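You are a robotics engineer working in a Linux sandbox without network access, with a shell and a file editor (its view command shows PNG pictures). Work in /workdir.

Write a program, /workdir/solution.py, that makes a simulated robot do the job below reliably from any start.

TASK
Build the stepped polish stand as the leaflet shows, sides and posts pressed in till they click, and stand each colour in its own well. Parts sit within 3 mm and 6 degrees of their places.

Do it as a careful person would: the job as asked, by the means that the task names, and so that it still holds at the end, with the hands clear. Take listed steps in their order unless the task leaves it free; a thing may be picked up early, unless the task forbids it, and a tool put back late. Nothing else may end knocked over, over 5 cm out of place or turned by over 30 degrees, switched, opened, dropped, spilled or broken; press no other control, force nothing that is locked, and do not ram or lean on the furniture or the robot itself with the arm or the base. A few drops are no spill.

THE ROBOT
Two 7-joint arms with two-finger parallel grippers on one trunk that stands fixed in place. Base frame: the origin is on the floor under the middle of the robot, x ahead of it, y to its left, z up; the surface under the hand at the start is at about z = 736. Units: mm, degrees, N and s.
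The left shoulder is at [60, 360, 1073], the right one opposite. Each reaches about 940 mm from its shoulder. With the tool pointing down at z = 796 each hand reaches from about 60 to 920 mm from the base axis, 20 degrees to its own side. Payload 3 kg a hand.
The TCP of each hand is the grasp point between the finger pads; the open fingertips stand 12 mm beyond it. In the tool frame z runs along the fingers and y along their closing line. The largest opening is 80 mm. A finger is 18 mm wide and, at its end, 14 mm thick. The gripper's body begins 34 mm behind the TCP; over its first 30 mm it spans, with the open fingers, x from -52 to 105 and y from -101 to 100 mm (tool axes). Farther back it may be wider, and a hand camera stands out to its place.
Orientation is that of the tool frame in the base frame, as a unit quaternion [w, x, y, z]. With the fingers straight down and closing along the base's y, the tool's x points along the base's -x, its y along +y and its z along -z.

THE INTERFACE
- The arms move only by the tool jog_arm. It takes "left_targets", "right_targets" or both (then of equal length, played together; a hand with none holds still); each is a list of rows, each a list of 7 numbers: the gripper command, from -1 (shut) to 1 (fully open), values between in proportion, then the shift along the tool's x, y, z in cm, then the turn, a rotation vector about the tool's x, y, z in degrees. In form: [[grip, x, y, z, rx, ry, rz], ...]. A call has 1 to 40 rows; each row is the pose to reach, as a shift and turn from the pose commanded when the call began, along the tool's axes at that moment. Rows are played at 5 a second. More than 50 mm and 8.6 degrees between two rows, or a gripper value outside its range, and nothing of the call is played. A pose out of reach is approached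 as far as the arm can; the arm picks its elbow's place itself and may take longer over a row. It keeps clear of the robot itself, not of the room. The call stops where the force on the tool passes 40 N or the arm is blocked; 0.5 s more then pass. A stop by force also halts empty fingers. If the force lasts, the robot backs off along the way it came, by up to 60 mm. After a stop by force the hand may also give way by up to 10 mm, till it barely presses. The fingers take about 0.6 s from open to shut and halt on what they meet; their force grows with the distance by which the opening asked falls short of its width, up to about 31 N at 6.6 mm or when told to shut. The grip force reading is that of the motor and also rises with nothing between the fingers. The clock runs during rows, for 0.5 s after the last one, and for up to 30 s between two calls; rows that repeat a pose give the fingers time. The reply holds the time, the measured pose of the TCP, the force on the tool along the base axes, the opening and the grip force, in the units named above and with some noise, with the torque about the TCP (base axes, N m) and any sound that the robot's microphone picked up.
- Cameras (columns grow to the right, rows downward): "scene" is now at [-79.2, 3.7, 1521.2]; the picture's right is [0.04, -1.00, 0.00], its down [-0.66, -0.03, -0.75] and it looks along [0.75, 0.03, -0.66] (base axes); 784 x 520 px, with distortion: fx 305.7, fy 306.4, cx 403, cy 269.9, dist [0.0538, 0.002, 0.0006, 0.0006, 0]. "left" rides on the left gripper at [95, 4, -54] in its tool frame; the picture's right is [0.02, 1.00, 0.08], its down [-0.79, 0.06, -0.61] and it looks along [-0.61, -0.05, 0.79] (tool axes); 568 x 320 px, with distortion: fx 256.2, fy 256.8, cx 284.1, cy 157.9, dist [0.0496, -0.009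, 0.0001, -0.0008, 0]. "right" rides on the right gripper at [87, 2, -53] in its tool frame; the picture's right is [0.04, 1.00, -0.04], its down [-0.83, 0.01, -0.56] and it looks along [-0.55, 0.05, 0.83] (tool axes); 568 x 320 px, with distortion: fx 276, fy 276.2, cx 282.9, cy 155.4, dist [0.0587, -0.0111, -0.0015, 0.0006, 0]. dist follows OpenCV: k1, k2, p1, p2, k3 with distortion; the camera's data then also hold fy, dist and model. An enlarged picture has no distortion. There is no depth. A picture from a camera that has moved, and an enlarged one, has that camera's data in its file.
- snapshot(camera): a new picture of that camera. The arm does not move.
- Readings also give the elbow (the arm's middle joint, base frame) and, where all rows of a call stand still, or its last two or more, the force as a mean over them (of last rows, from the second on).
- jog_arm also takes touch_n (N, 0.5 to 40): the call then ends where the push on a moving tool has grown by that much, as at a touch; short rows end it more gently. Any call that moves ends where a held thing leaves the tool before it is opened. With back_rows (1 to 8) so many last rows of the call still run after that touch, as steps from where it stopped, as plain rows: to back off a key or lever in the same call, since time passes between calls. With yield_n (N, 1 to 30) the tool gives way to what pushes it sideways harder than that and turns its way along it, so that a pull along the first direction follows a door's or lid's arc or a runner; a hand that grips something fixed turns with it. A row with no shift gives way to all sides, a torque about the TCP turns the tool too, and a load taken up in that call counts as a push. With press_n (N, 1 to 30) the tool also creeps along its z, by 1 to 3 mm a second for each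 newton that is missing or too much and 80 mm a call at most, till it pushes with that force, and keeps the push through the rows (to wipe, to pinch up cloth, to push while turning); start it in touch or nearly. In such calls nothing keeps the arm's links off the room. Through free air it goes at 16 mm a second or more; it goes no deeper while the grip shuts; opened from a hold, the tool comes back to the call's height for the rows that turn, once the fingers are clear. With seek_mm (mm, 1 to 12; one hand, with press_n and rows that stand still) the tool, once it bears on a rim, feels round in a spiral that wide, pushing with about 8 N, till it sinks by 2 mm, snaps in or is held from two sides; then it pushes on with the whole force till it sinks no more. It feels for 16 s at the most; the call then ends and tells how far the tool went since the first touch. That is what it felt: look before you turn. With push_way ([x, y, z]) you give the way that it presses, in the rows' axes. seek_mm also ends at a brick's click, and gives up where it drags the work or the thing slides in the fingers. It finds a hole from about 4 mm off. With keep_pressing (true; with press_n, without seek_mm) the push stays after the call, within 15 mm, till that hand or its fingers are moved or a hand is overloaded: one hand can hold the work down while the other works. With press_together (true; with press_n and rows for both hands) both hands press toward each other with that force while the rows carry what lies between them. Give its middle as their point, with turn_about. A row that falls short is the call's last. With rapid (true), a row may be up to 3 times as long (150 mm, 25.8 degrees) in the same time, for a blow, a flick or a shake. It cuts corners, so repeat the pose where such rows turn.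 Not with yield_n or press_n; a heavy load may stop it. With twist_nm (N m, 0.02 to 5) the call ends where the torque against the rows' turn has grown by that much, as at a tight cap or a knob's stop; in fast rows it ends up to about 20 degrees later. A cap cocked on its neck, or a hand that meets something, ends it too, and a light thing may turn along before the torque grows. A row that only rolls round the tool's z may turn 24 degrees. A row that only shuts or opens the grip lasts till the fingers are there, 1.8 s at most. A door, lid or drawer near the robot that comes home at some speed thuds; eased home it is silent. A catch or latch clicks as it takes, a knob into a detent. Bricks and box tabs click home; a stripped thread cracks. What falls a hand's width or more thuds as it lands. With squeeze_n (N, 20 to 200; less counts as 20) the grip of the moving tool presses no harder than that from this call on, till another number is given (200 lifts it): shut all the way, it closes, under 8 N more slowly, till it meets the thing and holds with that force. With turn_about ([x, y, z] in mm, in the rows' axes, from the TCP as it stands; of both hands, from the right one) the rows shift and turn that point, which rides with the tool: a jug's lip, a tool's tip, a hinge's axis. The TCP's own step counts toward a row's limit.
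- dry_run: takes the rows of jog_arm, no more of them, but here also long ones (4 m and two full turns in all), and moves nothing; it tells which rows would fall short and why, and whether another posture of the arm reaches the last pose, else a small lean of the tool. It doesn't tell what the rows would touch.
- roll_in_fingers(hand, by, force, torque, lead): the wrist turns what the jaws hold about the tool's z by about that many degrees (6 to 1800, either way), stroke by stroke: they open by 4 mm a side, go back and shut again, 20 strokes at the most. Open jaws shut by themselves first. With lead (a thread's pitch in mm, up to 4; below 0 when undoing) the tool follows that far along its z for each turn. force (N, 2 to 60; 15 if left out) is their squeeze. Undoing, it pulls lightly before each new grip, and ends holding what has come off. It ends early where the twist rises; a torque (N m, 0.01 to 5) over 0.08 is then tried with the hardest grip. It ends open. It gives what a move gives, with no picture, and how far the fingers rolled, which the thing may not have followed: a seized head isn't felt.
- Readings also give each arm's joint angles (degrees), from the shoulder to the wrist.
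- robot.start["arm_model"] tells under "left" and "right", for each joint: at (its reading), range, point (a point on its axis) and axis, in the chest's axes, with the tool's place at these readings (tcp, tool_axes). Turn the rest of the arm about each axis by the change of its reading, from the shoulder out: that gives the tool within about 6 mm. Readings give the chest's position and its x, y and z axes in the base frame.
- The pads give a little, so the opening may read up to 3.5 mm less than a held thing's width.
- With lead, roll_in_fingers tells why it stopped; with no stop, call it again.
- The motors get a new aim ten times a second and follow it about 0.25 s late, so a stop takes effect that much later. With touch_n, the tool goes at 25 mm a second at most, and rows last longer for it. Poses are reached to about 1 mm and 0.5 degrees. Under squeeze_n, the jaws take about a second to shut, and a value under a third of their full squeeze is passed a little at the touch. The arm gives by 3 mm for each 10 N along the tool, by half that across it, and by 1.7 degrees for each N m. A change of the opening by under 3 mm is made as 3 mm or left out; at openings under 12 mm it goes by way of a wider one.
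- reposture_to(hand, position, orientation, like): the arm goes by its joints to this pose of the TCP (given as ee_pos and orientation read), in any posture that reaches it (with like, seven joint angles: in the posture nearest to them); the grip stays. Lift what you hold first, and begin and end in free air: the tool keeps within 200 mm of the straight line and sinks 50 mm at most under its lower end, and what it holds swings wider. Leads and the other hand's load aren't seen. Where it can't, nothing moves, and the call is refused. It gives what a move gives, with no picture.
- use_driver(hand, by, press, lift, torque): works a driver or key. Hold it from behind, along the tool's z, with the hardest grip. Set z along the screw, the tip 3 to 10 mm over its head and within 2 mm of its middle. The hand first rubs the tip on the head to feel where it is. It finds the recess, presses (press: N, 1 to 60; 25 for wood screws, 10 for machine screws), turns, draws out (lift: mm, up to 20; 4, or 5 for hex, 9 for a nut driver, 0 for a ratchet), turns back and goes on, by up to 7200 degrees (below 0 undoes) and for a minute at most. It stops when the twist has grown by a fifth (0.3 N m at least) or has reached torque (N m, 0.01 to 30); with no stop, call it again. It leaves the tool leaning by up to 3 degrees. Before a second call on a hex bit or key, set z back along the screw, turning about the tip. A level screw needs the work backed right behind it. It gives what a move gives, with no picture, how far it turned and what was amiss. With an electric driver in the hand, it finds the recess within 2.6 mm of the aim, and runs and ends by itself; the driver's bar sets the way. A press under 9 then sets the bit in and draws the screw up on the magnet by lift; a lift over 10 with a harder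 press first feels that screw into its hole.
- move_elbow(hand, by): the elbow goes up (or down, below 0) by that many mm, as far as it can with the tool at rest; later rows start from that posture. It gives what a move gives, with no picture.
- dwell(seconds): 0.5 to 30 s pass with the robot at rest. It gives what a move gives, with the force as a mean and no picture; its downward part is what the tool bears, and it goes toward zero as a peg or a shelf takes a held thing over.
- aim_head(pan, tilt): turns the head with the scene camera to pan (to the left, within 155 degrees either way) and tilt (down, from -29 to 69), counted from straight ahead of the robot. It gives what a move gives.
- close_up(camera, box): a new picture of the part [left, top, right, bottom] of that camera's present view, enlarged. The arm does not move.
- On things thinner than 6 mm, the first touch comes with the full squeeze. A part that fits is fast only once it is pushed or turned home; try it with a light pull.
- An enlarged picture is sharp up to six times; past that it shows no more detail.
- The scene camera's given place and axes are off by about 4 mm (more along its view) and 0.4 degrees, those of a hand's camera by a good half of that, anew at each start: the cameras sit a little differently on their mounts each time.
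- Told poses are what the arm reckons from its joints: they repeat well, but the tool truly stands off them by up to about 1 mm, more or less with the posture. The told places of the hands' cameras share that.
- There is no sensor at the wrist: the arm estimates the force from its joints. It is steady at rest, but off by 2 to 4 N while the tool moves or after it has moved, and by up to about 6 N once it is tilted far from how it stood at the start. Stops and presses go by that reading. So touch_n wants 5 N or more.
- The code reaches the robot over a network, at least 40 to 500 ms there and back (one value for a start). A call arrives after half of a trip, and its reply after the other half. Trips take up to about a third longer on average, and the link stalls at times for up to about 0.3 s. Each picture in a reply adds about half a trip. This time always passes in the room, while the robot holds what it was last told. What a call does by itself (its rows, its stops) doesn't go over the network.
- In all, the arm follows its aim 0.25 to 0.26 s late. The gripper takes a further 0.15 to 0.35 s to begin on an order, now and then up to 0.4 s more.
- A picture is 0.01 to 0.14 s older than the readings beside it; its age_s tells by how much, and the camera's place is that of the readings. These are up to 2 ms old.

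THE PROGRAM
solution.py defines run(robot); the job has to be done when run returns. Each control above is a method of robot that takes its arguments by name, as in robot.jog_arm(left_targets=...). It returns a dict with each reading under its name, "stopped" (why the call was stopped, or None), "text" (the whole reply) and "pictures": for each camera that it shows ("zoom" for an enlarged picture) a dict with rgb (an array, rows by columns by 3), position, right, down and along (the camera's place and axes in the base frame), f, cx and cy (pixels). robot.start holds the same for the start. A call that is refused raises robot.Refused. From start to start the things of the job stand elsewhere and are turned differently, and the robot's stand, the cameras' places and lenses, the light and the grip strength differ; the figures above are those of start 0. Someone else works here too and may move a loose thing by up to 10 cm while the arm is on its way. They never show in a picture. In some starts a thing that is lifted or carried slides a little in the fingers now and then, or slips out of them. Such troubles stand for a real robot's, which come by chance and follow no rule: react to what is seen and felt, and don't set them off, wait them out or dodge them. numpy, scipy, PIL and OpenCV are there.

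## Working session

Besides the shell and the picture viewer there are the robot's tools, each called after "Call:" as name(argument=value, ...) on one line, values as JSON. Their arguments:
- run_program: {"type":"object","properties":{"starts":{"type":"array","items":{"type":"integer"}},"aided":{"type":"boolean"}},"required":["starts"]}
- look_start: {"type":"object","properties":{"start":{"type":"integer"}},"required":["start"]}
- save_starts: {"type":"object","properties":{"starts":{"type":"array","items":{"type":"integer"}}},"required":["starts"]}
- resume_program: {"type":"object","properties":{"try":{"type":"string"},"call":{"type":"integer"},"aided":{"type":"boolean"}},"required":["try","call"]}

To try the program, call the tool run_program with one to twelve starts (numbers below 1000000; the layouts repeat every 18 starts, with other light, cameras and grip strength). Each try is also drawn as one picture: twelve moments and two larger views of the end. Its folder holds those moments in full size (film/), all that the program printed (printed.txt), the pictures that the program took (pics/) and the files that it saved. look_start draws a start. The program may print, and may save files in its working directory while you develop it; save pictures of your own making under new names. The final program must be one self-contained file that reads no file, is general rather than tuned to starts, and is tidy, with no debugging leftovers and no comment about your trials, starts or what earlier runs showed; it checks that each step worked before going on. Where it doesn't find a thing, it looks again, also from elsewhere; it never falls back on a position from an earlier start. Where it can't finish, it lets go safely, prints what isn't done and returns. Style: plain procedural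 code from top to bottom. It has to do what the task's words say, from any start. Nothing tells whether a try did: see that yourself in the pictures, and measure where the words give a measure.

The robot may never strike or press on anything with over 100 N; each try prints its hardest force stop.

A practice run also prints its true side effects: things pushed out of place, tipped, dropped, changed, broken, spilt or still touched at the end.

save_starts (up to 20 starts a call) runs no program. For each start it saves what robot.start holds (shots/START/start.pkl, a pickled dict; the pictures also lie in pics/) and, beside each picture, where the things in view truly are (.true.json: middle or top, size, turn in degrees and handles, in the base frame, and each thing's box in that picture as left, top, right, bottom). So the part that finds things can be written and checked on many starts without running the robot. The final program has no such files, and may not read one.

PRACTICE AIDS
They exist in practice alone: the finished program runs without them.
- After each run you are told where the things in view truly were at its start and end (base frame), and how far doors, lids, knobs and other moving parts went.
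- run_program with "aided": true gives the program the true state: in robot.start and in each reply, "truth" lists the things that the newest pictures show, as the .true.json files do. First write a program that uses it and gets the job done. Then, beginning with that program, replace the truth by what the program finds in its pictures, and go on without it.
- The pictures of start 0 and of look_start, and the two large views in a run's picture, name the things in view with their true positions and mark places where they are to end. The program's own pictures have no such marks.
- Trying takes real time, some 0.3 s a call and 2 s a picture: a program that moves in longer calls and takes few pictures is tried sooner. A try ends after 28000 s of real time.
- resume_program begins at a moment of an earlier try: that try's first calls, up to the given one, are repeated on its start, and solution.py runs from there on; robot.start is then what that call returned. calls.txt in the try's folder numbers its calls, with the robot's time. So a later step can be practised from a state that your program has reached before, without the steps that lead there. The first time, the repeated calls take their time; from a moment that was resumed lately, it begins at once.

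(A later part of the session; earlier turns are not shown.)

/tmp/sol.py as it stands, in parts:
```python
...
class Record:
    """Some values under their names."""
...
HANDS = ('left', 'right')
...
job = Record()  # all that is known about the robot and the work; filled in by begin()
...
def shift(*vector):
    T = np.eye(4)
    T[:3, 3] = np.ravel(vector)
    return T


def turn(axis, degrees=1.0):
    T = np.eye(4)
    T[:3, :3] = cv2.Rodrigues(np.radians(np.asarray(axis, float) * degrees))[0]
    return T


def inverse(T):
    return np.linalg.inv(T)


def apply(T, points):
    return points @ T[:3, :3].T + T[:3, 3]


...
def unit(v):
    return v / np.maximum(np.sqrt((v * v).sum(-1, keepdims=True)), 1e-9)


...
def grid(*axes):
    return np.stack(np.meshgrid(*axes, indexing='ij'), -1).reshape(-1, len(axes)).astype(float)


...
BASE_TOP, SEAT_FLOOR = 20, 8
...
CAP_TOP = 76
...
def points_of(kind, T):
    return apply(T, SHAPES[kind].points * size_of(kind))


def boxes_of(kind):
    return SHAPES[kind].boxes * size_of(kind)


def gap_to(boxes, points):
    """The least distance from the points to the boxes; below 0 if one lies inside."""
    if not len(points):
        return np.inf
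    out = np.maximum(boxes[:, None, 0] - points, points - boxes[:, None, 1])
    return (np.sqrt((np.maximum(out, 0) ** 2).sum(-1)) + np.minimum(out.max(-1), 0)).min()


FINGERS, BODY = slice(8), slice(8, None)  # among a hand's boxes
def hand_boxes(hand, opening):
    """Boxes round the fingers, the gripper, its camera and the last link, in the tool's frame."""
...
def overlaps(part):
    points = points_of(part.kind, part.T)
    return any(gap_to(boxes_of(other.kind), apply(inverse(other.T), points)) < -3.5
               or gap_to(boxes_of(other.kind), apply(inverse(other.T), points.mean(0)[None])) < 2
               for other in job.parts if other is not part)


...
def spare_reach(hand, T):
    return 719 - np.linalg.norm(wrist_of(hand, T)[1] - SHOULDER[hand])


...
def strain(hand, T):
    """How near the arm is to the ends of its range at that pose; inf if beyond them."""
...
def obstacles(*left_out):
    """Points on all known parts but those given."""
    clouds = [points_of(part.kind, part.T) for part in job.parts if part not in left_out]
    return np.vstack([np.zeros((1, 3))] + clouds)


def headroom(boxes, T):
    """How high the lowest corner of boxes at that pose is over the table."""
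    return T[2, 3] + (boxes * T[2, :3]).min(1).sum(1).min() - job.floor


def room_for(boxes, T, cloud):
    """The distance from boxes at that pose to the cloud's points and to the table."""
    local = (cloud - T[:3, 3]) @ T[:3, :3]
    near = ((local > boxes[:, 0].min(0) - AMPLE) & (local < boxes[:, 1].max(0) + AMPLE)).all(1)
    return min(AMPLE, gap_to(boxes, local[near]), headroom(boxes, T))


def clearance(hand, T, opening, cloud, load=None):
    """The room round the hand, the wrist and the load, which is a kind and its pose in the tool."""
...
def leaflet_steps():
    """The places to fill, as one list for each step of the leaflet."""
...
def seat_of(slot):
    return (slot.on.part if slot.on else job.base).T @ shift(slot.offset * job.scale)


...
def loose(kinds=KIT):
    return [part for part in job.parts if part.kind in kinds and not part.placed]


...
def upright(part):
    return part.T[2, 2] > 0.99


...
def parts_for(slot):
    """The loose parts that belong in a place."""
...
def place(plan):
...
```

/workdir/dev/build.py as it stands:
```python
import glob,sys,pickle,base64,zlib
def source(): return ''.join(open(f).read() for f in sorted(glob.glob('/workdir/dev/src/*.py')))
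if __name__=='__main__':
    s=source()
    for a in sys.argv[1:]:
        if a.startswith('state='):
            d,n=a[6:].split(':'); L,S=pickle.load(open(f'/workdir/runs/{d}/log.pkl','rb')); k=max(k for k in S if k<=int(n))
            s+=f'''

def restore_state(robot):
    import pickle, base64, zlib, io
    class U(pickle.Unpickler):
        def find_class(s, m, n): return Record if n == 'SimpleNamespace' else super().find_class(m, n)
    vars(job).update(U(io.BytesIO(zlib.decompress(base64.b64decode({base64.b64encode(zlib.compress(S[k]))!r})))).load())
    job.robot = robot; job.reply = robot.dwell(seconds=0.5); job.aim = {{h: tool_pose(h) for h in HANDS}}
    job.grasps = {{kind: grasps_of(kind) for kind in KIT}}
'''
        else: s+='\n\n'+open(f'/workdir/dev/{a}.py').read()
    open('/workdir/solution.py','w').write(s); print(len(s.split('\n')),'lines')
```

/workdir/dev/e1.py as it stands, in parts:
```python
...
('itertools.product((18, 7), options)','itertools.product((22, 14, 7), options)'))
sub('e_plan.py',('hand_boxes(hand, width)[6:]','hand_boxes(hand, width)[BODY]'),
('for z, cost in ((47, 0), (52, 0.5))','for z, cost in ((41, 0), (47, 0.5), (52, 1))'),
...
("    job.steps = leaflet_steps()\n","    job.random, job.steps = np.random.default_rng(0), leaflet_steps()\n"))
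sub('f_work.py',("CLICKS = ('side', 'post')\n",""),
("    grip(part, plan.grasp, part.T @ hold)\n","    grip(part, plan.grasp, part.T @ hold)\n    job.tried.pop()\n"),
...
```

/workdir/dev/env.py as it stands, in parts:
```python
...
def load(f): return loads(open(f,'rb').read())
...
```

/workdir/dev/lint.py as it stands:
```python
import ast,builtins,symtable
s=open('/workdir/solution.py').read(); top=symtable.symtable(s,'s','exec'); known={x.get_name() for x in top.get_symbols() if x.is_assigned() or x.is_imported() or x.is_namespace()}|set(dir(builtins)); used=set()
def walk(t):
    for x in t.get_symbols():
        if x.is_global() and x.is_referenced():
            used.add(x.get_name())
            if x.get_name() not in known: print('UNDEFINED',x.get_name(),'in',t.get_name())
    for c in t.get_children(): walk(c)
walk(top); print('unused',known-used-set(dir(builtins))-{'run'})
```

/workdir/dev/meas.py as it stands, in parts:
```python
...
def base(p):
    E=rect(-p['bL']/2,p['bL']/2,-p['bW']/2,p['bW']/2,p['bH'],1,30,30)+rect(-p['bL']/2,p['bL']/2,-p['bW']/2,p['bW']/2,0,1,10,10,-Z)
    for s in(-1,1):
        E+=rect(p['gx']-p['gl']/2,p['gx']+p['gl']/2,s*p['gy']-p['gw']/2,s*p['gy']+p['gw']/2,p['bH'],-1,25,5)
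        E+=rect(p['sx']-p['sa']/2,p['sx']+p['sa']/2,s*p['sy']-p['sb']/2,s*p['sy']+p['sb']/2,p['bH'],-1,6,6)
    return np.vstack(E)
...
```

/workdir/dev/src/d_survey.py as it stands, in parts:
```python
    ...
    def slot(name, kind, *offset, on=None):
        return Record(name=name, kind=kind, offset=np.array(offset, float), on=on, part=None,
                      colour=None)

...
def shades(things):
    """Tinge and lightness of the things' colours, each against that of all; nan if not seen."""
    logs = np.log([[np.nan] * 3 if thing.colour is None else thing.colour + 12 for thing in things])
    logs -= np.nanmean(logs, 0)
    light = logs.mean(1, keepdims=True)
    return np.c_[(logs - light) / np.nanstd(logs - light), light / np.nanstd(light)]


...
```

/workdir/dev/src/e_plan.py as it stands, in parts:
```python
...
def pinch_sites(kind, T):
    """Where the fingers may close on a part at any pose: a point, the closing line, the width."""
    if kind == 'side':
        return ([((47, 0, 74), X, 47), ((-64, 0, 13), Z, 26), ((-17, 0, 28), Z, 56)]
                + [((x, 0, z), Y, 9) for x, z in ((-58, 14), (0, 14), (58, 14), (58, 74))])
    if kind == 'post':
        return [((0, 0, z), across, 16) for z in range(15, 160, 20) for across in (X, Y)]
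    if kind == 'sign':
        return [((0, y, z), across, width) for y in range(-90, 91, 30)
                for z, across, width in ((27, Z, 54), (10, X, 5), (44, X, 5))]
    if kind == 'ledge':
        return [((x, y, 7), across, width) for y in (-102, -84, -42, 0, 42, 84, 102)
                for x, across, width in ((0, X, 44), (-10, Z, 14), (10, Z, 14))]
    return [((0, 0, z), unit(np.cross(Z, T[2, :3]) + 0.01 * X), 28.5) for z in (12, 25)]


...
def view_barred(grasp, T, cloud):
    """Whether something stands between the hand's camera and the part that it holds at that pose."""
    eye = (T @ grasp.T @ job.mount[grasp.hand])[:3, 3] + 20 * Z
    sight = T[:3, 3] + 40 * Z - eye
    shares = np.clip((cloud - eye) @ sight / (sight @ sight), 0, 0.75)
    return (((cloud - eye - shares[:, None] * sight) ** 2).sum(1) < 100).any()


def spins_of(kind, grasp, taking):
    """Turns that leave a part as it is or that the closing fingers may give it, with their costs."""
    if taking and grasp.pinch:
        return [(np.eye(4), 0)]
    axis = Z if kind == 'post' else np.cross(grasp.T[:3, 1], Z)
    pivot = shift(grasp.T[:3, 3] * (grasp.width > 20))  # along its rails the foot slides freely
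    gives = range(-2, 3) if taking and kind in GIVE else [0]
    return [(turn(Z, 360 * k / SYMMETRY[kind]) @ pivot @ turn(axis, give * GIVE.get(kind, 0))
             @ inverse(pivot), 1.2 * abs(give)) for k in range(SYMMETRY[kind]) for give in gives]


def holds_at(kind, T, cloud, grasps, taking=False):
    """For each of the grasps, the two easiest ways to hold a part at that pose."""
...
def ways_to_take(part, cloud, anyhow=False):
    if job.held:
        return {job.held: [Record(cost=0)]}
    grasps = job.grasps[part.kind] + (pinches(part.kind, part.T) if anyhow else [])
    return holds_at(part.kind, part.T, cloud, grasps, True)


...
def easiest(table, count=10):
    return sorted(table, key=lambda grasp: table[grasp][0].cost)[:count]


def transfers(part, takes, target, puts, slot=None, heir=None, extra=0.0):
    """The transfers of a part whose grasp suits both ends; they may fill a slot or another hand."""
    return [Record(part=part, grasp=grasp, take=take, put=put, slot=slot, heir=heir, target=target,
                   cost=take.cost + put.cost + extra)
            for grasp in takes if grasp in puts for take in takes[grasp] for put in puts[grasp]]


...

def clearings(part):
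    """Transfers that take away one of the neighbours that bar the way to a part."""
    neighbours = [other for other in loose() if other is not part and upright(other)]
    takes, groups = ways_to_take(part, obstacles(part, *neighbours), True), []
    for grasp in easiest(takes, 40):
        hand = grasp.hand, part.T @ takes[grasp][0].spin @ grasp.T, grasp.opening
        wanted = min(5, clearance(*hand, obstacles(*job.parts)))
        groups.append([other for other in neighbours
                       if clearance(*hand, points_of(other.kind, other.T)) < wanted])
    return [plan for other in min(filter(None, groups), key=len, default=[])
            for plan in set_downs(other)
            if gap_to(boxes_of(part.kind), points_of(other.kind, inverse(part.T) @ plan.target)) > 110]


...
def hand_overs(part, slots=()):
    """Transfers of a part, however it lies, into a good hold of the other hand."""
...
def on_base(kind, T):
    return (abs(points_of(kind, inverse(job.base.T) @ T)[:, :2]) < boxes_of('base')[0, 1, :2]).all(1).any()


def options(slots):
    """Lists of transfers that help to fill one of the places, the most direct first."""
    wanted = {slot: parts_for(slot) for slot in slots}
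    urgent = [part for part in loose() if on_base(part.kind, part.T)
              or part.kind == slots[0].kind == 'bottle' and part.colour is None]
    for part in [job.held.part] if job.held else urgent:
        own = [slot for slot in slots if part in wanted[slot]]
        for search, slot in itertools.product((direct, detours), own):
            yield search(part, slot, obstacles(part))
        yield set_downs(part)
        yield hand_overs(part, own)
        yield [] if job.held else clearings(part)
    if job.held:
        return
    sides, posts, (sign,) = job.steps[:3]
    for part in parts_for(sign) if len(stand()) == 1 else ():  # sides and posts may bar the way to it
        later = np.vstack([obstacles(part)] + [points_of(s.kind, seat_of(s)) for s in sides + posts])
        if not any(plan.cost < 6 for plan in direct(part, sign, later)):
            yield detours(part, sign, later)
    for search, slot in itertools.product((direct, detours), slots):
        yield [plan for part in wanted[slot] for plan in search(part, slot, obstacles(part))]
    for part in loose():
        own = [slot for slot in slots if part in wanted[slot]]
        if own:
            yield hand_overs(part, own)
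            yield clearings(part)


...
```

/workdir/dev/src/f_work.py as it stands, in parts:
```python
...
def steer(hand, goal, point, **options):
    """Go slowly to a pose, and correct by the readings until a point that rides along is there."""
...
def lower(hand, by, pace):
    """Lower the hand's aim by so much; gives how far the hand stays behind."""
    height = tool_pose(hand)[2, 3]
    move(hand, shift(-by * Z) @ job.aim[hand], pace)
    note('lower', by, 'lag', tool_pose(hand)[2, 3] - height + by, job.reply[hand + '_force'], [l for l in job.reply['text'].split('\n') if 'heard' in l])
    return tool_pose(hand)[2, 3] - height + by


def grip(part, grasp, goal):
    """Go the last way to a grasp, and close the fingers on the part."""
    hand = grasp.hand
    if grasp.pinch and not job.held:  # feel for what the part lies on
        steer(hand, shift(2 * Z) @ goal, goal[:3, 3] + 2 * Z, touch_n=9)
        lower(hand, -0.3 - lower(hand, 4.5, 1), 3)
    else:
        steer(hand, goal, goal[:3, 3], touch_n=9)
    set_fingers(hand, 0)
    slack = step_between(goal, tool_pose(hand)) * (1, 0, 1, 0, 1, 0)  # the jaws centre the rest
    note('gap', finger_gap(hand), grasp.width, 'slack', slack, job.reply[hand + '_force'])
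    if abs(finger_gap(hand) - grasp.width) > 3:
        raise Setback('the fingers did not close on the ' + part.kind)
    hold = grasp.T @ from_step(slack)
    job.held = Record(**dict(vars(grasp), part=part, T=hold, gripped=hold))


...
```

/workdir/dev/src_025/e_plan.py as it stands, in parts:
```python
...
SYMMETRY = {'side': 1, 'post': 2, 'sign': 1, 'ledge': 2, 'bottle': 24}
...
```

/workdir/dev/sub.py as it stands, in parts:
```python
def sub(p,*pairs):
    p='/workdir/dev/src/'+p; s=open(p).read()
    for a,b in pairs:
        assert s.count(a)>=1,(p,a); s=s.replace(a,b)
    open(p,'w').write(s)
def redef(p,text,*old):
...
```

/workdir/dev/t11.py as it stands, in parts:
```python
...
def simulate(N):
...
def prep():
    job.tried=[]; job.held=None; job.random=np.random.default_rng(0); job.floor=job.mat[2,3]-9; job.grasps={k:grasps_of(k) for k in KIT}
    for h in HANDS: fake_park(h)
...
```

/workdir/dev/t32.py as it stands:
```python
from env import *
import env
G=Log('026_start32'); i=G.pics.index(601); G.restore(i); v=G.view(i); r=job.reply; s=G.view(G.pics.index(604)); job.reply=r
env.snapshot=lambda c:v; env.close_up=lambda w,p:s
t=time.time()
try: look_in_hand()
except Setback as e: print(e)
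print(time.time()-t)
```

```bash
cd /workdir/dev && export OMP_NUM_THREADS=1 && python3 - <<'E'
from sub import *
sub('e_plan.py',("""    return [((0, 0, z), unit(np.cross(Z, T[2, :3]) + 0.01 * X), 28.5) for z in (12, 25)]
""","""    level = unit(np.cross(Z, T[2, :3]) + 0.01 * X)
    return [((0, 0, 12), level, 28.5), ((0, 0, 25), level, 28.5), ((0, 0, 38), Z, CAP_TOP)]


def pinch_gives(kind, across):
    \"\"\"Turns that the closing fingers may give a part, so that the hand can come at a slant.\"\"\"
    rolls = (0, -16, 16) if kind in ('bottle', 'post') and not across[2] else [0]
    swivels = (0, -25, 25) if kind == 'bottle' and not across[2] else [0]
    return [(roll, swivel) for roll in rolls for swivel in swivels]
"""))
redef('e_plan.py','''
def pinches(kind, T, slanting=False):
    """Grasps from above for a part at that pose; the fingertips stay over its underside."""
    own, up, found = points_of(kind, np.eye(4)), T[2, :3], []
    sites = [(np.array(point) * job.scale, across, width * job.scale, roll, swivel)
             for point, across, width in pinch_sites(kind, T) if abs(across @ up) < 0.7
             for roll, swivel in pinch_gives(kind, across)[:None if slanting else 1]]
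    for (point, across, width, roll, swivel), facing in itertools.product(sites, (1, -1)):
        if width > 40 and width * abs(across @ up) < 19:  # the pads are long enough to stay level
            across = unit(across - (across @ up) * up)
        give = shift(point) @ turn(up, swivel) @ turn(Z, roll) @ shift(-point)
        across = give[:3, :3] @ across
        opening = min(80, width + 6 + 0.45 * abs(swivel) + 0.25 * abs(roll) * (kind == 'post'))
        down, upright_pose = unit((across @ up) * across - up), shift(point)
        upright_pose[:3, :3] = np.c_[facing * np.cross(across, down), facing * across, down]
        underside = (own[abs((own - point) @ upright_pose[:3, 0]) < 10] @ up).min()
        for tilt in range(-50, 51, 10):
            pose = upright_pose @ turn(Y, tilt)
            tips = apply(pose, grid((-9, 9), (-opening / 2 - 14, opening / 2 + 14), [12]))
            lift = max(0, underside + 0.7 - (tips @ up).min()) / -(down @ up)
            pose = shift(-lift * down) @ pose
            hold = ((tips - point) @ down).max() - lift  # how far the tips pass the closing line
            cost = ((tilt / 40) ** 2 + np.linalg.norm(point - own.mean(0)) / 70 + 2 * np.exp(-hold)
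                    + abs(roll) / 10 + abs(swivel) / 10 + 2 * (width > 60))
            found += [Record(hand=hand, T=inverse(give) @ pose, give=give, width=width,
                             opening=opening, cost=cost, seats=False, pinch=True) for hand in HANDS
                      if hold > -1 and gap_to(hand_boxes(hand, opening), apply(inverse(pose), own)) > 1]
    return found
''')
sub('e_plan.py',("        return [(np.eye(4), 0)]\n","        return [(grasp.give, 0)]\n"),("pinches(part.kind, part.T) if anyhow","pinches(part.kind, part.T, True) if anyhow"))
redef('e_plan.py','''
def resting_places(kind, cloud, rest=None):
    """Free, level places near the robot: on the base, or on the mat in front of the holders.

    The part stands upright there, unless another rest is given.
    """
    places, span = [], 360 // SYMMETRY[kind] if rest is None else 360
    for y, x, yaw in itertools.product((0, -45, 45, -90, 90, -160, 160, -240, 240),
                                       (-150, -130, -62, -20), range(0, span, 30)):
        T = shift(x * job.scale, y * job.scale, 0) @ turn(Z, yaw) @ (np.eye(4) if rest is None else rest)
        xs, ys, _ = points_of(kind, T).T / job.scale
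        if max(-xs.min(), abs(ys).max()) < 88 and xs.max() < 60:
            T = job.base.T @ shift(BASE_TOP * job.scale * Z) @ T
        elif -164 < xs.min() and xs.max() < 20:
            T = job.mat @ T
        else:
            continue
        if gap_to(boxes_of(kind), apply(inverse(T), cloud[cloud[:, 2] > points_of(kind, T)[:, 2].min() + 2])) > 7:
            places.append(T)
    return places
''')
sub('e_plan.py',('''def clearings(part):''','''def lay_downs(part):
    """Transfers of a fallen part to a place where it lies flat, with more room round it."""
    kind, cloud, own = part.kind, obstacles(part), points_of(part.kind, np.eye(4))
    up = unit((part.T[2, :3] + 1e-6) * (np.ptp(own, axis=0) < 1.2 * np.ptp(own, axis=0).min()))
    rest = turn(unit(up + Z + 1e-6 * X), 180) @ shift(-own.mean(0))
    rest = shift(-apply(rest, own)[:, 2].min() * Z) @ rest
    places = [(min(130, gap_to(boxes_of(kind), apply(inverse(T), cloud))), T)
              for T in [part.T] + resting_places(kind, cloud, rest)]
    least, takes = 0 if job.held else places[0][0] + 15, ways_to_take(part, cloud, True)
    return [plan for room, T in sorted(places[1:], key=lambda place: -place[0])[:30] if room > least
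            for plan in transfers(part, takes, T, holds_at(kind, T, cloud, easiest(takes)), extra=-room / 20)]


def clearings(part):'''),
("""        yield hand_overs(part, own)
        yield [] if job.held else clearings(part)
""","""        yield from rescues(part, own)
"""),("""            yield hand_overs(part, own)
            yield clearings(part)
""","""            yield from rescues(part, own)
"""),('''def options(slots):''','''def rescues(part, slots):
    """Lists of transfers that bring a part within the fingers' usual reach again."""
    yield hand_overs(part, slots)
    if not upright(part):
        yield lay_downs(part)
    if not job.held:
        yield clearings(part)


def options(slots):'''),
("    if taking and grasp.pinch:\n        return [(grasp.give, 0)]","    if grasp.pinch and (taking or not stands):\n        return [(grasp.give if taking else np.eye(4), 0)]"),
("def spins_of(kind, grasp, taking):","def spins_of(kind, grasp, taking, stands):"),("spins_of(kind, grasp, taking):","spins_of(kind, grasp, taking, T[2, 2] > 0.99):"))
E
python3 build.py debug && python3 lint.py && python3 t11.py 20 f29_960 f23_9999 f27_99999
```

```text
2189 lines
unused set()
== f29_960 [('bottle', -162, -96, 14, np.float64(-0.0))] bott=>:r7.0d[w17s](11s) bott>:l0.2d bott:l1.5d  13s
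== f23_9999 [('bottle', -18, 4, 91, np.float64(-0.1))] FAIL no way was found to fetch the bottle 3 of the top ledge 7s
== f27_99999 [('bottle', -44, -123, 14, np.float64(0.0)), ('bottle', -107, 230, 13, np.float64(0.0)), ('bottle', -119, 0, 8, np.float64(0.8))] bott=>:r9.3d[w16s] bott>:l0.2d bott=>:l8.0d[w16s] bott>:r0.2d bott>:l0.4d(16s) bott=>:r17.1d[w16s] bott>:l2.7s bott:r1.4d bott:r0.8d bott:r0.8d bott:r1.3d FAIL no way was found to fetch the bottle 2 of the bottom ledge 46s
```

```bash
cd /workdir/dev && export OMP_NUM_THREADS=1
cat > t41.py <<'E'
from t11 import *
for st in sys.argv[1:]:
    vars(job).update(load(f"jobs/fall{st}.pkl")); prep(); p=job.new[0]; cloud=obstacles(p); rows=[]
    for g in pinches(p.kind,p.T,True):
        T=p.T@g.give@g.T; b=hand_boxes(g.hand,g.opening); b[BODY]+=[[-3],[3]]
        if strain(g.hand,T)<99: rows.append((clearance(g.hand,T,g.opening,cloud),g.hand,g.T[:3,3].round(),T[:3,2].round(1),round(g.width),np.array([room_for(b[k:k+1],T,cloud) for k in range(len(b))]).round()))
    for r in sorted(rows,key=lambda r:-r[0])[:5]: print(*r)
    print(len(hand_overs(p)),len(lay_downs(p)))
E
python3 t41.py 23_9999
```

```text
-0.06826929071470111 right [ 0. -2. 37.] [ 0.8 -0.  -0.6] 74 [-0. 11. 17. 23.  3. 11. 15. 20. 22. 25. 25. 17. 25. 25. 25. 25.]
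-0.06826929071470111 right [ 0. -2. 37.] [ 0.8 -0.  -0.6] 74 [ 3. 11. 15. 20. -0. 11. 17. 23. 22. 25. 25. 11. 25. 25. 25. 25.]
-0.3514164922394727 left [ 0. -2. 37.] [ 0.5 -0.  -0.9] 74 [ 2. 16. 22. 25. -0. 16. 23. 25. 25. 25. 20. 25. 25. 25. 25. 25.]
-0.3514164922394727 right [ 0. -2. 37.] [ 0.5 -0.  -0.9] 74 [ 2. 16. 22. 25. -0. 16. 23. 25. 25. 25. 20. 25. 25. 25. 25. 25.]
-1.1603205450565515 left [ 0. -0. 37.] [ 0.2 -0.  -1. ] 74 [ 0. 19. 20. 21. -1. 19. 25. 25. 15. 14.  1. 25. 25. 25. 25. 25.]
0 0
```

```bash
cd /workdir/dev && export OMP_NUM_THREADS=1 && python3 - <<'E'
from sub import *
sub('e_plan.py',("            pose = shift(-lift * down) @ pose\n","            pose = shift(2.5 * up - lift * down) @ pose  # the last of the way is gone by touch\n"))
sub('f_work.py',("""    if grasp.pinch and not job.held:  # feel for what the part lies on
        steer(hand, shift(2 * Z) @ goal, goal[:3, 3] + 2 * Z, touch_n=9)
        lower(hand, -0.3 - lower(hand, 4.5, 1), 3)
    else:
        steer(hand, goal, goal[:3, 3], touch_n=9)
""","""    steer(hand, goal, goal[:3, 3], touch_n=9)
    if grasp.pinch and not job.held:  # feel for what the part lies on
        lower(hand, -0.3 - lower(hand, 5, 1), 3)
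"""))
E
cat > t42.py <<'E'
from t11 import *
import env
def make(seed):
    rng=np.random.default_rng(seed); vars(job).update(load(f"jobs/job{seed%18}.pkl")); job.mat=job.base.T; prep()
    job.steps=leaflet_steps(); job.slots=sum(job.steps,[]); C=rng.uniform(20,200,(12,3))
    for x,c in zip(job.slots[8:],C): x.colour=c
    for x,c in zip(loose(['bottle']),rng.permutation(C)): x.colour=c
    N=int(rng.choice([0,0,1,1,2,2,3,3,4,4,5,6,7]+list(range(8,20))))
    for s in job.slots[:N]:
        p=parts_for(s)[0]; p.T=seat_of(s); p.placed=True; s.part=p
    s=job.slots[N]; p=parts_for(s)[0]; k=p.kind; own=points_of(k,np.eye(4))
    R={'side':turn(X,rng.choice([90,-90])),'post':turn(X,90)@turn(Z,rng.choice([0,90])),'sign':turn(Y,rng.choice([90,-90])),'ledge':turn(X,rng.choice([0,180])),'bottle':turn(X,90)}[k]
    R=turn(Z,rng.uniform(0,360))@R@shift(-own.mean(0)); R=shift(-apply(R,own)[:,2].min()*Z)@R
    u=rng.uniform(0,1); c=apply(inverse(job.mat),p.T[:3,3]*(1-u)+seat_of(s)[:3,3]*u)*(1,1,0)+np.r_[rng.normal(0,35,2),0]; cloud=obstacles(p)
    for r in range(0,250,4):
        for a in rng.permutation(12):
            q=c+r*turn(Z,30*a)[:3,0]; T=job.mat@shift(q)@R
            if abs(q[0])<85*job.scale and abs(q[1])<105*job.scale: T=shift((BASE_TOP*job.scale+.1)*Z)@T
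            p.T=T
            if q[0]>-165 and gap_to(boxes_of(k),apply(inverse(T),cloud))>0 and not overlaps(p) and not (N>5 and on_base(k,T)):
                if k=='bottle': p.colour=None
                return p,s,N,q
for seed in range(int(sys.argv[1]),int(sys.argv[2]),2) if __name__=='__main__' and len(sys.argv)==3 else map(int,sys.argv[2:]) if __name__=='__main__' else ():
    p,s,N,q=make(seed); print(seed,'N',N,p.kind,q[:2].round(),end=' '); simulate(N+(N in (0,2))+(3-N%4)*(N>7))
E
timeout 560 python3 t42.py 0 44 > /tmp/a.txt & timeout 560 python3 t42.py 1 44 > /tmp/b.txt; wait; cat /tmp/a.txt /tmp/b.txt | sed 's/ bott:[lr][0-9.]*[ds]//g; s/no way was found to fetch the//' | sort -k4,4 | cut -c1-170
```

```text
0 N 12 bottle [  37. -142.] bott>:r0.6d(9s) bott>:r0.4d(37s) bott>:r0.4d(33s)(56s)(56s)(60s)  250s
1 N 9 bottle [   1. -152.] bott>:r0.5d(16s) bott>:r0.6d(11s) bott=>:r8.0d[w16s](24s) bott>:l0.2d  55s
12 N 17 bottle [-117.  -28.] bott=>:l9.0d[w16s] bott>:r0.2d  12s
14 N 15 bottle [  -9. -140.]  0s
16 N 11 bottle [ -32. -249.]  0s
17 N 17 bottle [-155. -212.] bott=>:l7.7d[w17s](10s) bott>:r0.2d  16s
18 N 13 bottle [-138. -132.] bott=>:r6.1d[w16s](13s) bott>:l0.2d  17s
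21 N 11 bottle [  38. -153.]  0s
22 N 13 bottle [ -42. -207.] bott>:r0.4d(9s) bott=>:r6.9d[w16s](10s) bott>:l0.2d  23s
23 N 19 bottle [  28. -151.]  0s
24 N 14 bottle [   3. -151.] bott>:r0.4d(8s) bott>:r0.5d(13s) bott>:r10.0d(10s)  34s
25 N 14 bottle [ -13. -147.] bott>:l5.1d(43s)  44s
26 N 14 bottle [  65. -179.] bott>:l0.5d(19s) bott>:l0.4d(14s) bott>:l0.5d(9s)  47s
27 N 14 bottle [ -31. -214.] bott=>:r7.6d[w16s](14s) bott>:l0.2d  16s
28 N 19 bottle [-133.  -73.]  0s
29 N 18 bottle [-130.  -44.] bott>:r5.8s  3s
30 N 11 bottle [  44. -124.]  0s
32 N 8 bottle [-127.  -57.] bott=>:r7.1d[w16s](14s) bott>:l0.2d  19s
35 N 16 bottle [ -21. -154.] bott=>:r6.6d[w17s](17s) bott>:l0.2d  24s
38 N 18 bottle [ -67. -246.] bott=>:r6.1d[w16s](11s) bott>:l0.2d  14s
39 N 15 bottle [ -24. -255.]  0s
41 N 18 bottle [ -25. -205.] bott=>:r8.5d[w17s] bott>:l0.2d  8s
42 N 12 bottle [-130.  -37.] bott>:l5.6s  5s
43 N 9 bottle [   9. -161.] bott>:r0.6d(21s) bott>:l0.6d(16s) bott>:r0.6d(11s) bott>:l0.8d bott=>:r10.1d[w16s] bott>:l1.0d  62s
5 N 14 bottle [-157. -198.] bott=>:r8.2d[w17s](8s) bott>:l0.2d  11s
6 N 15 bottle [ -15. -129.]  0s
7 N 16 bottle [ -46. -147.] bott>:r0.5d(10s) bott>:r5.4d  25s
8 N 13 bottle [ -41. -141.] bott>:l0.5d(14s) bott=>:l7.6d[w16s](13s) bott>:r1.3d  30s
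9 N 8 bottle [  53. -158.] bott=>:r9.9d[w16s] bott>:l0.2d  8s
11 N 6 ledge [-22. 231.]  0s
13 N 6 ledge [-132.  191.]  0s
19 N 7 ledge [ 50. 259.]  0s
2 N 7 ledge [-46. 257.]  0s
40 N 5 ledge [-60.  32.]  0s
36 N 3 post [  54. -302.]  0s
37 N 2 post [82. 29.] post=>:r4.6/w15[w15s](14s) post:l0.9/w15  14s
4 N 2 post [  65. -238.] post:r0.8/w15  1s
31 N 0 side [23. 55.] side>:r13.0/w45 side:r0.8/w9  4s
33 N 0 side [-32.  30.] side=>:l4.0/w25[w9s](12s) side:r1.0/w9  12s
10 N 4 sign [80. 48.]  0s
15 N 4 sign [111. 123.]  0s
20 N 4 sign [135. 207.]  0s
3 N 4 sign [77. 88.]  0s
34 N 4 sign [134. 277.]  0s
```

```bash
cd /workdir/dev && export OMP_NUM_THREADS=1 && python3 - <<'E'
from sub import *
redef('e_plan.py','''
def holds_at(kind, T, cloud, grasps, taking=False):
    """For each of the grasps, the two easiest ways to hold a part at that pose."""
    table, ground = {}, points_of(kind, T)[:, 2].min() - job.floor - 0.5
    for grasp in grasps:
        ways, fingers = [], hand_boxes(grasp.hand, grasp.opening)[FINGERS]
        for spin, cost in spins_of(kind, grasp, taking, T[2, 2] > 0.99):
            tool = T @ spin @ grasp.T
            cost += strain(grasp.hand, tool) if headroom(fingers, tool) > ground else np.inf
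            room = cost < np.inf and clearance(grasp.hand, tool, grasp.opening, cloud)
            if room > 1:
                cost += grasp.cost / 2 + 5 / room + 2 * view_barred(grasp, T @ spin, cloud)
                cost += taking and sum(6 * np.exp(-abs((tool - tried) / (2, 2, 2, 40)).max())
                                       for tried in job.tried)
                ways.append(Record(cost=cost, spin=spin, opening=grasp.opening + np.clip(room - 3, 0, 3)))
        if ways:
            table[grasp] = sorted(ways, key=lambda way: way.cost)[:2]
    return table
''')
E
sed -i 's/simulate(N+(N in/simulate(1+N+(N in/' t42.py
python3 t11.py 13 f23_9999
timeout 560 python3 t42.py x 14 16 21 23 28 30 39 6 11 13 > /tmp/a.txt & timeout 560 python3 t42.py x 19 2 40 36 10 15 20 3 34 4 24 26 > /tmp/b.txt; wait; cat /tmp/a.txt /tmp/b.txt | sed 's/ bott:[lr][0-9.]*[ds]//g; s/no way was found to fetch the//' | sort -k4,4 | cut -c1-170
```

```text
== f23_9999 [('bottle', -18, 4, 91, np.float64(-0.1))] bott=>:r18.7d[w17s] bott>:l1.4d bott:l2.9d bott:r1.2d  7s
14 N 15 bottle [  -9. -140.] bott>:r6.0d(56s) FAIL  bottle 4 of the middle ledge 56s
16 N 11 bottle [ -32. -249.] bott>:r0.8d  7s
21 N 11 bottle [  38. -153.] bott>:r0.7d(50s) bott=>:r12.3d[w17s](42s) bott>:l0.2d  94s
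23 N 19 bottle [  28. -151.] bott>:r1.5d FAIL  bottle 4 of the bottom ledge 3s
24 N 14 bottle [   3. -151.] bott>:r0.4d bott>:r0.5d(12s) bott>:r10.0d bott=>:l3.4d[w16s](11s)  41s
26 N 14 bottle [  65. -179.] bott>:l0.5d(18s) bott>:l0.4d(14s) bott>:l0.5d bott>:l4.3d bott=>:l6.6d[w16s](10s) bott>:r2.7d  64s
28 N 19 bottle [-133.  -73.] bott=>:l6.1d[w17s](13s) bott>:r0.2d FAIL  bottle 4 of the bottom ledge 14s
30 N 11 bottle [  44. -124.] FAIL  bottle 4 of the top ledge 4s
39 N 15 bottle [ -24. -255.] bott=>:r7.8d[w17s] bott>:l0.2d  8s
6 N 15 bottle [ -15. -129.] bott>:r0.4d(24s) bott>:r0.4d(16s) bott>:r0.5d(12s) bott>:r0.8d(8s) bott>:r4.6d bott=>:r3.8d[w16s](16s)  80s
11 N 6 ledge [-22. 231.] ledg:l1.7/w17  1s
13 N 6 ledge [-132.  191.] ledg:l3.1/w17  1s
19 N 7 ledge [ 50. 259.] ledg=>:l5.3/w43[w43s](70s) ledg:r2.8/w43  72s
2 N 7 ledge [-46. 257.] ledg:l5.0/w42  1s
40 N 5 ledge [-60.  32.] ledg=>:r3.6/w41[w41s](66s) ledg:l0.9/w41  67s
36 N 3 post [  54. -302.] post=>:r3.4/w15[w15s](34s) post:l0.9/w15  34s
4 N 2 post [  65. -238.] post:r0.8/w15 post=>:r6.8/w15[w15s](9s) post>:l0.7/w15 post:r0.5/w15  12s
10 N 4 sign [80. 48.] FAIL  sign 88s
15 N 4 sign [111. 123.] sign=>:l8.3/w53[w5s] sign>:r2.7/w5 sign:l2.5/w5  11s
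20 N 4 sign [135. 207.] sign=>:l4.8/w51[w5s](13s) sign:r2.5/w5  13s
3 N 4 sign [77. 88.] FAIL  sign 4s
34 N 4 sign [134. 277.] sign=>:l4.7/w53[w5s] sign:r2.4/w5  4s
```

```bash
cd /workdir/dev && export OMP_NUM_THREADS=1 && python3 - <<'E'
from sub import *
redef('d_survey.py','''
def parts_for(slot):
    """The loose parts that belong in a place."""
    if slot.kind != 'bottle':
        return loose([slot.kind])
    wells, bottles = ([x for x in things if x.kind == 'bottle'] for things in (job.slots, job.parts))
    unlike = np.nan_to_num(((shades(wells)[:, None] - shades(bottles)) ** 2).sum(-1))
    unlike -= 1000 * np.array([[well.part is bottle for bottle in bottles] for well in wells])
    return [bottles[b] for w, b in zip(*linear_sum_assignment(unlike))
            if wells[w] is slot and bottles[b].colour is not None]
''')
E
cat > t43.py <<'E'
from t42 import *
p,s,N,q=make(int(sys.argv[1])); cloud=obstacles(p); rows=[]; print((p.T[:3,2]@job.mat[:3,:3]).round(2),job.scale)
for g in pinches(p.kind,p.T,True):
    T=p.T@g.give@g.T; b=hand_boxes(g.hand,g.opening); b[BODY]+=[[-3],[3]]
    rows.append((strain(g.hand,T)<99,round(clearance(g.hand,T,g.opening,obstacles(*loose()))),round(spare_reach(g.hand,T)),g.hand,T[:3,2].round(1),round(g.width)))
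for ok in (0,1):
    for r in sorted([r for r in rows if r[0]==ok],key=lambda r:-r[1]-min(r[2],0))[:4]: print(*r)
E
python3 t43.py 30
```

```text
[1.   0.07 0.  ] 0.9396922144452344
False -9 151 right [ 0.2  0.4 -0.9] 27
False -11 124 right [ 0.1  0.3 -0.9] 27
False -11 159 right [ 0.4  0.4 -0.8] 27
False -12 171 right [ 0.4  0.4 -0.8] 27
True -8 95 right [ 0.   0.5 -0.9] 71
True -9 151 right [ 0.2  0.4 -0.9] 27
True -10 92 right [ 0.1  0.8 -0.6] 71
True -11 124 right [ 0.1  0.3 -0.9] 27
```

```bash
cd /workdir/dev && export OMP_NUM_THREADS=1 && sed -i 's/^t=time.time()/job.held.gripped=job.held.T; t=time.time()/' t32.py && python3 t32.py && python3 build.py debug && python3 lint.py; (timeout 570 python3 t11.py 20 0 1 2 3 4 5 6 7 8 > /tmp/a.txt & timeout 570 python3 t11.py 20 9 10 11 12 13 14 15 16 17 > /tmp/b.txt; wait); cat /tmp/a.txt /tmp/b.txt | sed 's/ bott:/ /g; s/side/s/g; s/post/p/g; s/ledg/l/g; s/\/w[0-9]*//g' | cut -c1-230
```

```text
in hand 0.41 26.4 0.3 36.44
   slip [-3.58  8.93] [ 3.25 -0.06 14.93 -0.02  2.71  0.  ] foot [ -3.84  -0.04 -15.18]
2.3497836589813232
2189 lines
unused set()
== 0 2 s:r2.9 s>:r2.9 s:r1.3 p:r2.8 p:r1.1 sign:l3.3 l:l0.9 l:l1.8 l:l5.1 l1.8d l3.0d r4.7s r4.1d r1.3d r2.5d r1.9d r1.4d r0.9d r2.4d r2.3d r1.2d  35s
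== 1 -12 sign>:r10.8 s:r2.2 s:r3.0 p:r0.7 p:r0.5 sign:r2.1 l:l1.4 l:l3.1 l:l6.9 r4.2d r2.6d r3.2d r3.2d r1.5d r2.0d r2.1d r1.1d r1.0d r2.0d r2.1d r1.4d  36s
== 2 3 s:r3.9 s:r5.0 p:r4.8 p:r2.0 sign:l1.7 l:l0.8 l:l1.7 l:l5.0 r2.4d l2.7d l3.3d r3.1d r1.3d r2.5d r2.4d r1.2d r0.8d r2.3d r2.2d r1.2d  37s
== 3 3 s>:r1.7 s:l0.6 s>:r3.1 s:r1.7 p:r4.1 p:r1.1 sign:l2.6 l:l0.8 l:l1.7 l:l4.6 l3.5d l4.7s r4.3d l2.6d l0.8d l1.9d r1.7d r1.2d r0.8d r1.7d r1.6d r1.0d  40s
== 4 -8 sign>:l5.0 s:r2.7 s>:r2.2 s:r1.3 p:r0.8 p:r0.5 sign:r0.9 l:l1.1 l:l2.7 l:l6.1 l4.5s l2.6d r2.9d l3.6d r1.4d r2.4d r2.3d r1.4d r1.3d r2.2d r2.2d r1.3d  38s
== 5 2 s:r4.9 s:r6.1 p:r4.5 p:r1.1 sign:l2.6 l:l0.8 l:l1.7 l:l5.0 l4.0d r4.5d r2.4d r1.9d r1.1d l2.1d r1.7d r1.4d r0.8d r2.0d r1.9d r1.1d  33s
== 6 -13 sign>:r12.4 s:r3.3 s>:r2.2 s:r1.2 p:r0.8 p:r0.5 sign:r2.1 l:l2.1 l:l3.9 l>:l8.7 l:r5.6 l4.3d r2.1d r4.5d r2.4d r1.3d r2.2d r2.0d r1.3d r0.8d r2.2d r2.3d r1.4d  35s
== 7 12 s:r5.1 s>:l3.9 s:l0.8 p:r4.1 p>:r1.5 p:l0.4 sign:l0.5 l:l0.8 l:l1.6 l:l5.0 l5.1d l4.7d r5.2d l2.8d l2.0d r2.2d r1.7d r1.5d r1.3d r2.3d r1.8d r1.2d  45s
== 8 31 s:l3.4 s:l2.5 p:l1.1 p:l2.9 sign:l0.5 l:l0.9 l:l1.6 l:l5.0 l5.9d l4.3d l5.9s l6.4d l1.3d l2.5d l3.2d l1.8d l1.2d l2.3d l2.3d l1.9d  32s
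== 9 -7 sign>:l5.6 s:r2.7 s:r2.9 p:r1.0 p:r0.6 sign:r1.5 l:l1.0 l:l2.6 l:l5.8 r1.8d l3.6d r2.9d r2.5d r0.9d r2.2d r2.3d r1.5d l0.8d r2.1d r2.1d r1.3d  36s
== 10 13 s>:r3.2 s:l1.0 s>:l10.3 s:l1.4 p>:r1.5 p:l0.5 p>:r3.2 p:l0.8 sign:l1.2 l:l0.8 l:l1.7 l:l5.0 l2.3d l2.2d r3.7d r5.8d l1.5d r2.6d r1.9d l2.0d l0.9d r2.0d r1.6d r1.6d  42s
== 11 14 s>:l2.3 s:l0.7 s>:l7.2 s:l1.5 p>:r1.5 p:l0.5 p>:r3.2 p:l0.8 sign:l1.0 l:l0.8 l:l1.7 l:l5.0 l6.1d l2.4d l6.1d r3.0d l2.5d r2.6d r2.1d r2.0d l1.0d r2.0d r1.6d r1.3d  42s
== 12 -8 sign>:l4.9 s:r2.4 s:r3.7 p:r1.6 p:r0.6 sign:r1.8 l:l1.0 l:l2.6 l>:l7.7 l:l6.4 r3.0d l4.8s r4.5d r4.9s r1.2d r2.3d r2.3d r1.4d l1.1d r2.3d r2.2d r1.3d  40s
== 13 -10 sign>:l5.2 s:r2.9 s>:r2.2 s:r1.3 p:r0.9 p:r0.5 sign:r1.0 l:l1.9 l:l3.0 l:l6.9 r1.2d r3.7d r5.1d l4.4d r1.2d r2.1d r2.0d r1.3d r0.8d r2.1d r2.0d r1.3d  37s
== 14 14 s>:l2.1 s:l0.6 s>:l3.7 s:l1.5 p:r3.0 p>:r1.8 p:l0.4 sign:l0.8 l:l0.8 l:l1.6 l:l5.0 l4.2d l3.6d r2.8d r2.5d r1.9d r2.7d r2.2d r1.6d l1.2d l2.2d l2.2d r1.2d  44s
== 15 5 s:r3.3 s>:r2.7 s:l0.6 p:r1.4 p>:r1.4 p:l0.6 sign:l2.5 l:l0.8 l:l1.7 l:l5.0 r3.5d r2.7d l2.5d r1.9d l1.1d l2.1d r1.7d r1.6d r1.3d l2.0d r1.9d r1.1d  39s
== 16 -2 sign>:l7.2 s:r2.8 s:r3.8 p:r3.9 p:r1.1 sign:r4.2 l:l0.9 l:l2.1 l:l4.7 r2.2d r2.1d r2.4d r3.0d r1.0d l1.8d r2.0d r1.4d r1.2d r1.9d r1.7d r1.1d  32s
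== 17 10 s:r4.1 s>:r3.3 s:l0.7 p:r2.2 p>:r1.1 p:l0.4 sign:l0.7 l:l0.8 l:l1.6 l:l5.0 r2.2d l4.3d r4.5d l2.3d r1.4d l2.3d l2.0d r1.6d r1.0d r1.9d r1.8d r1.1d  42s
```

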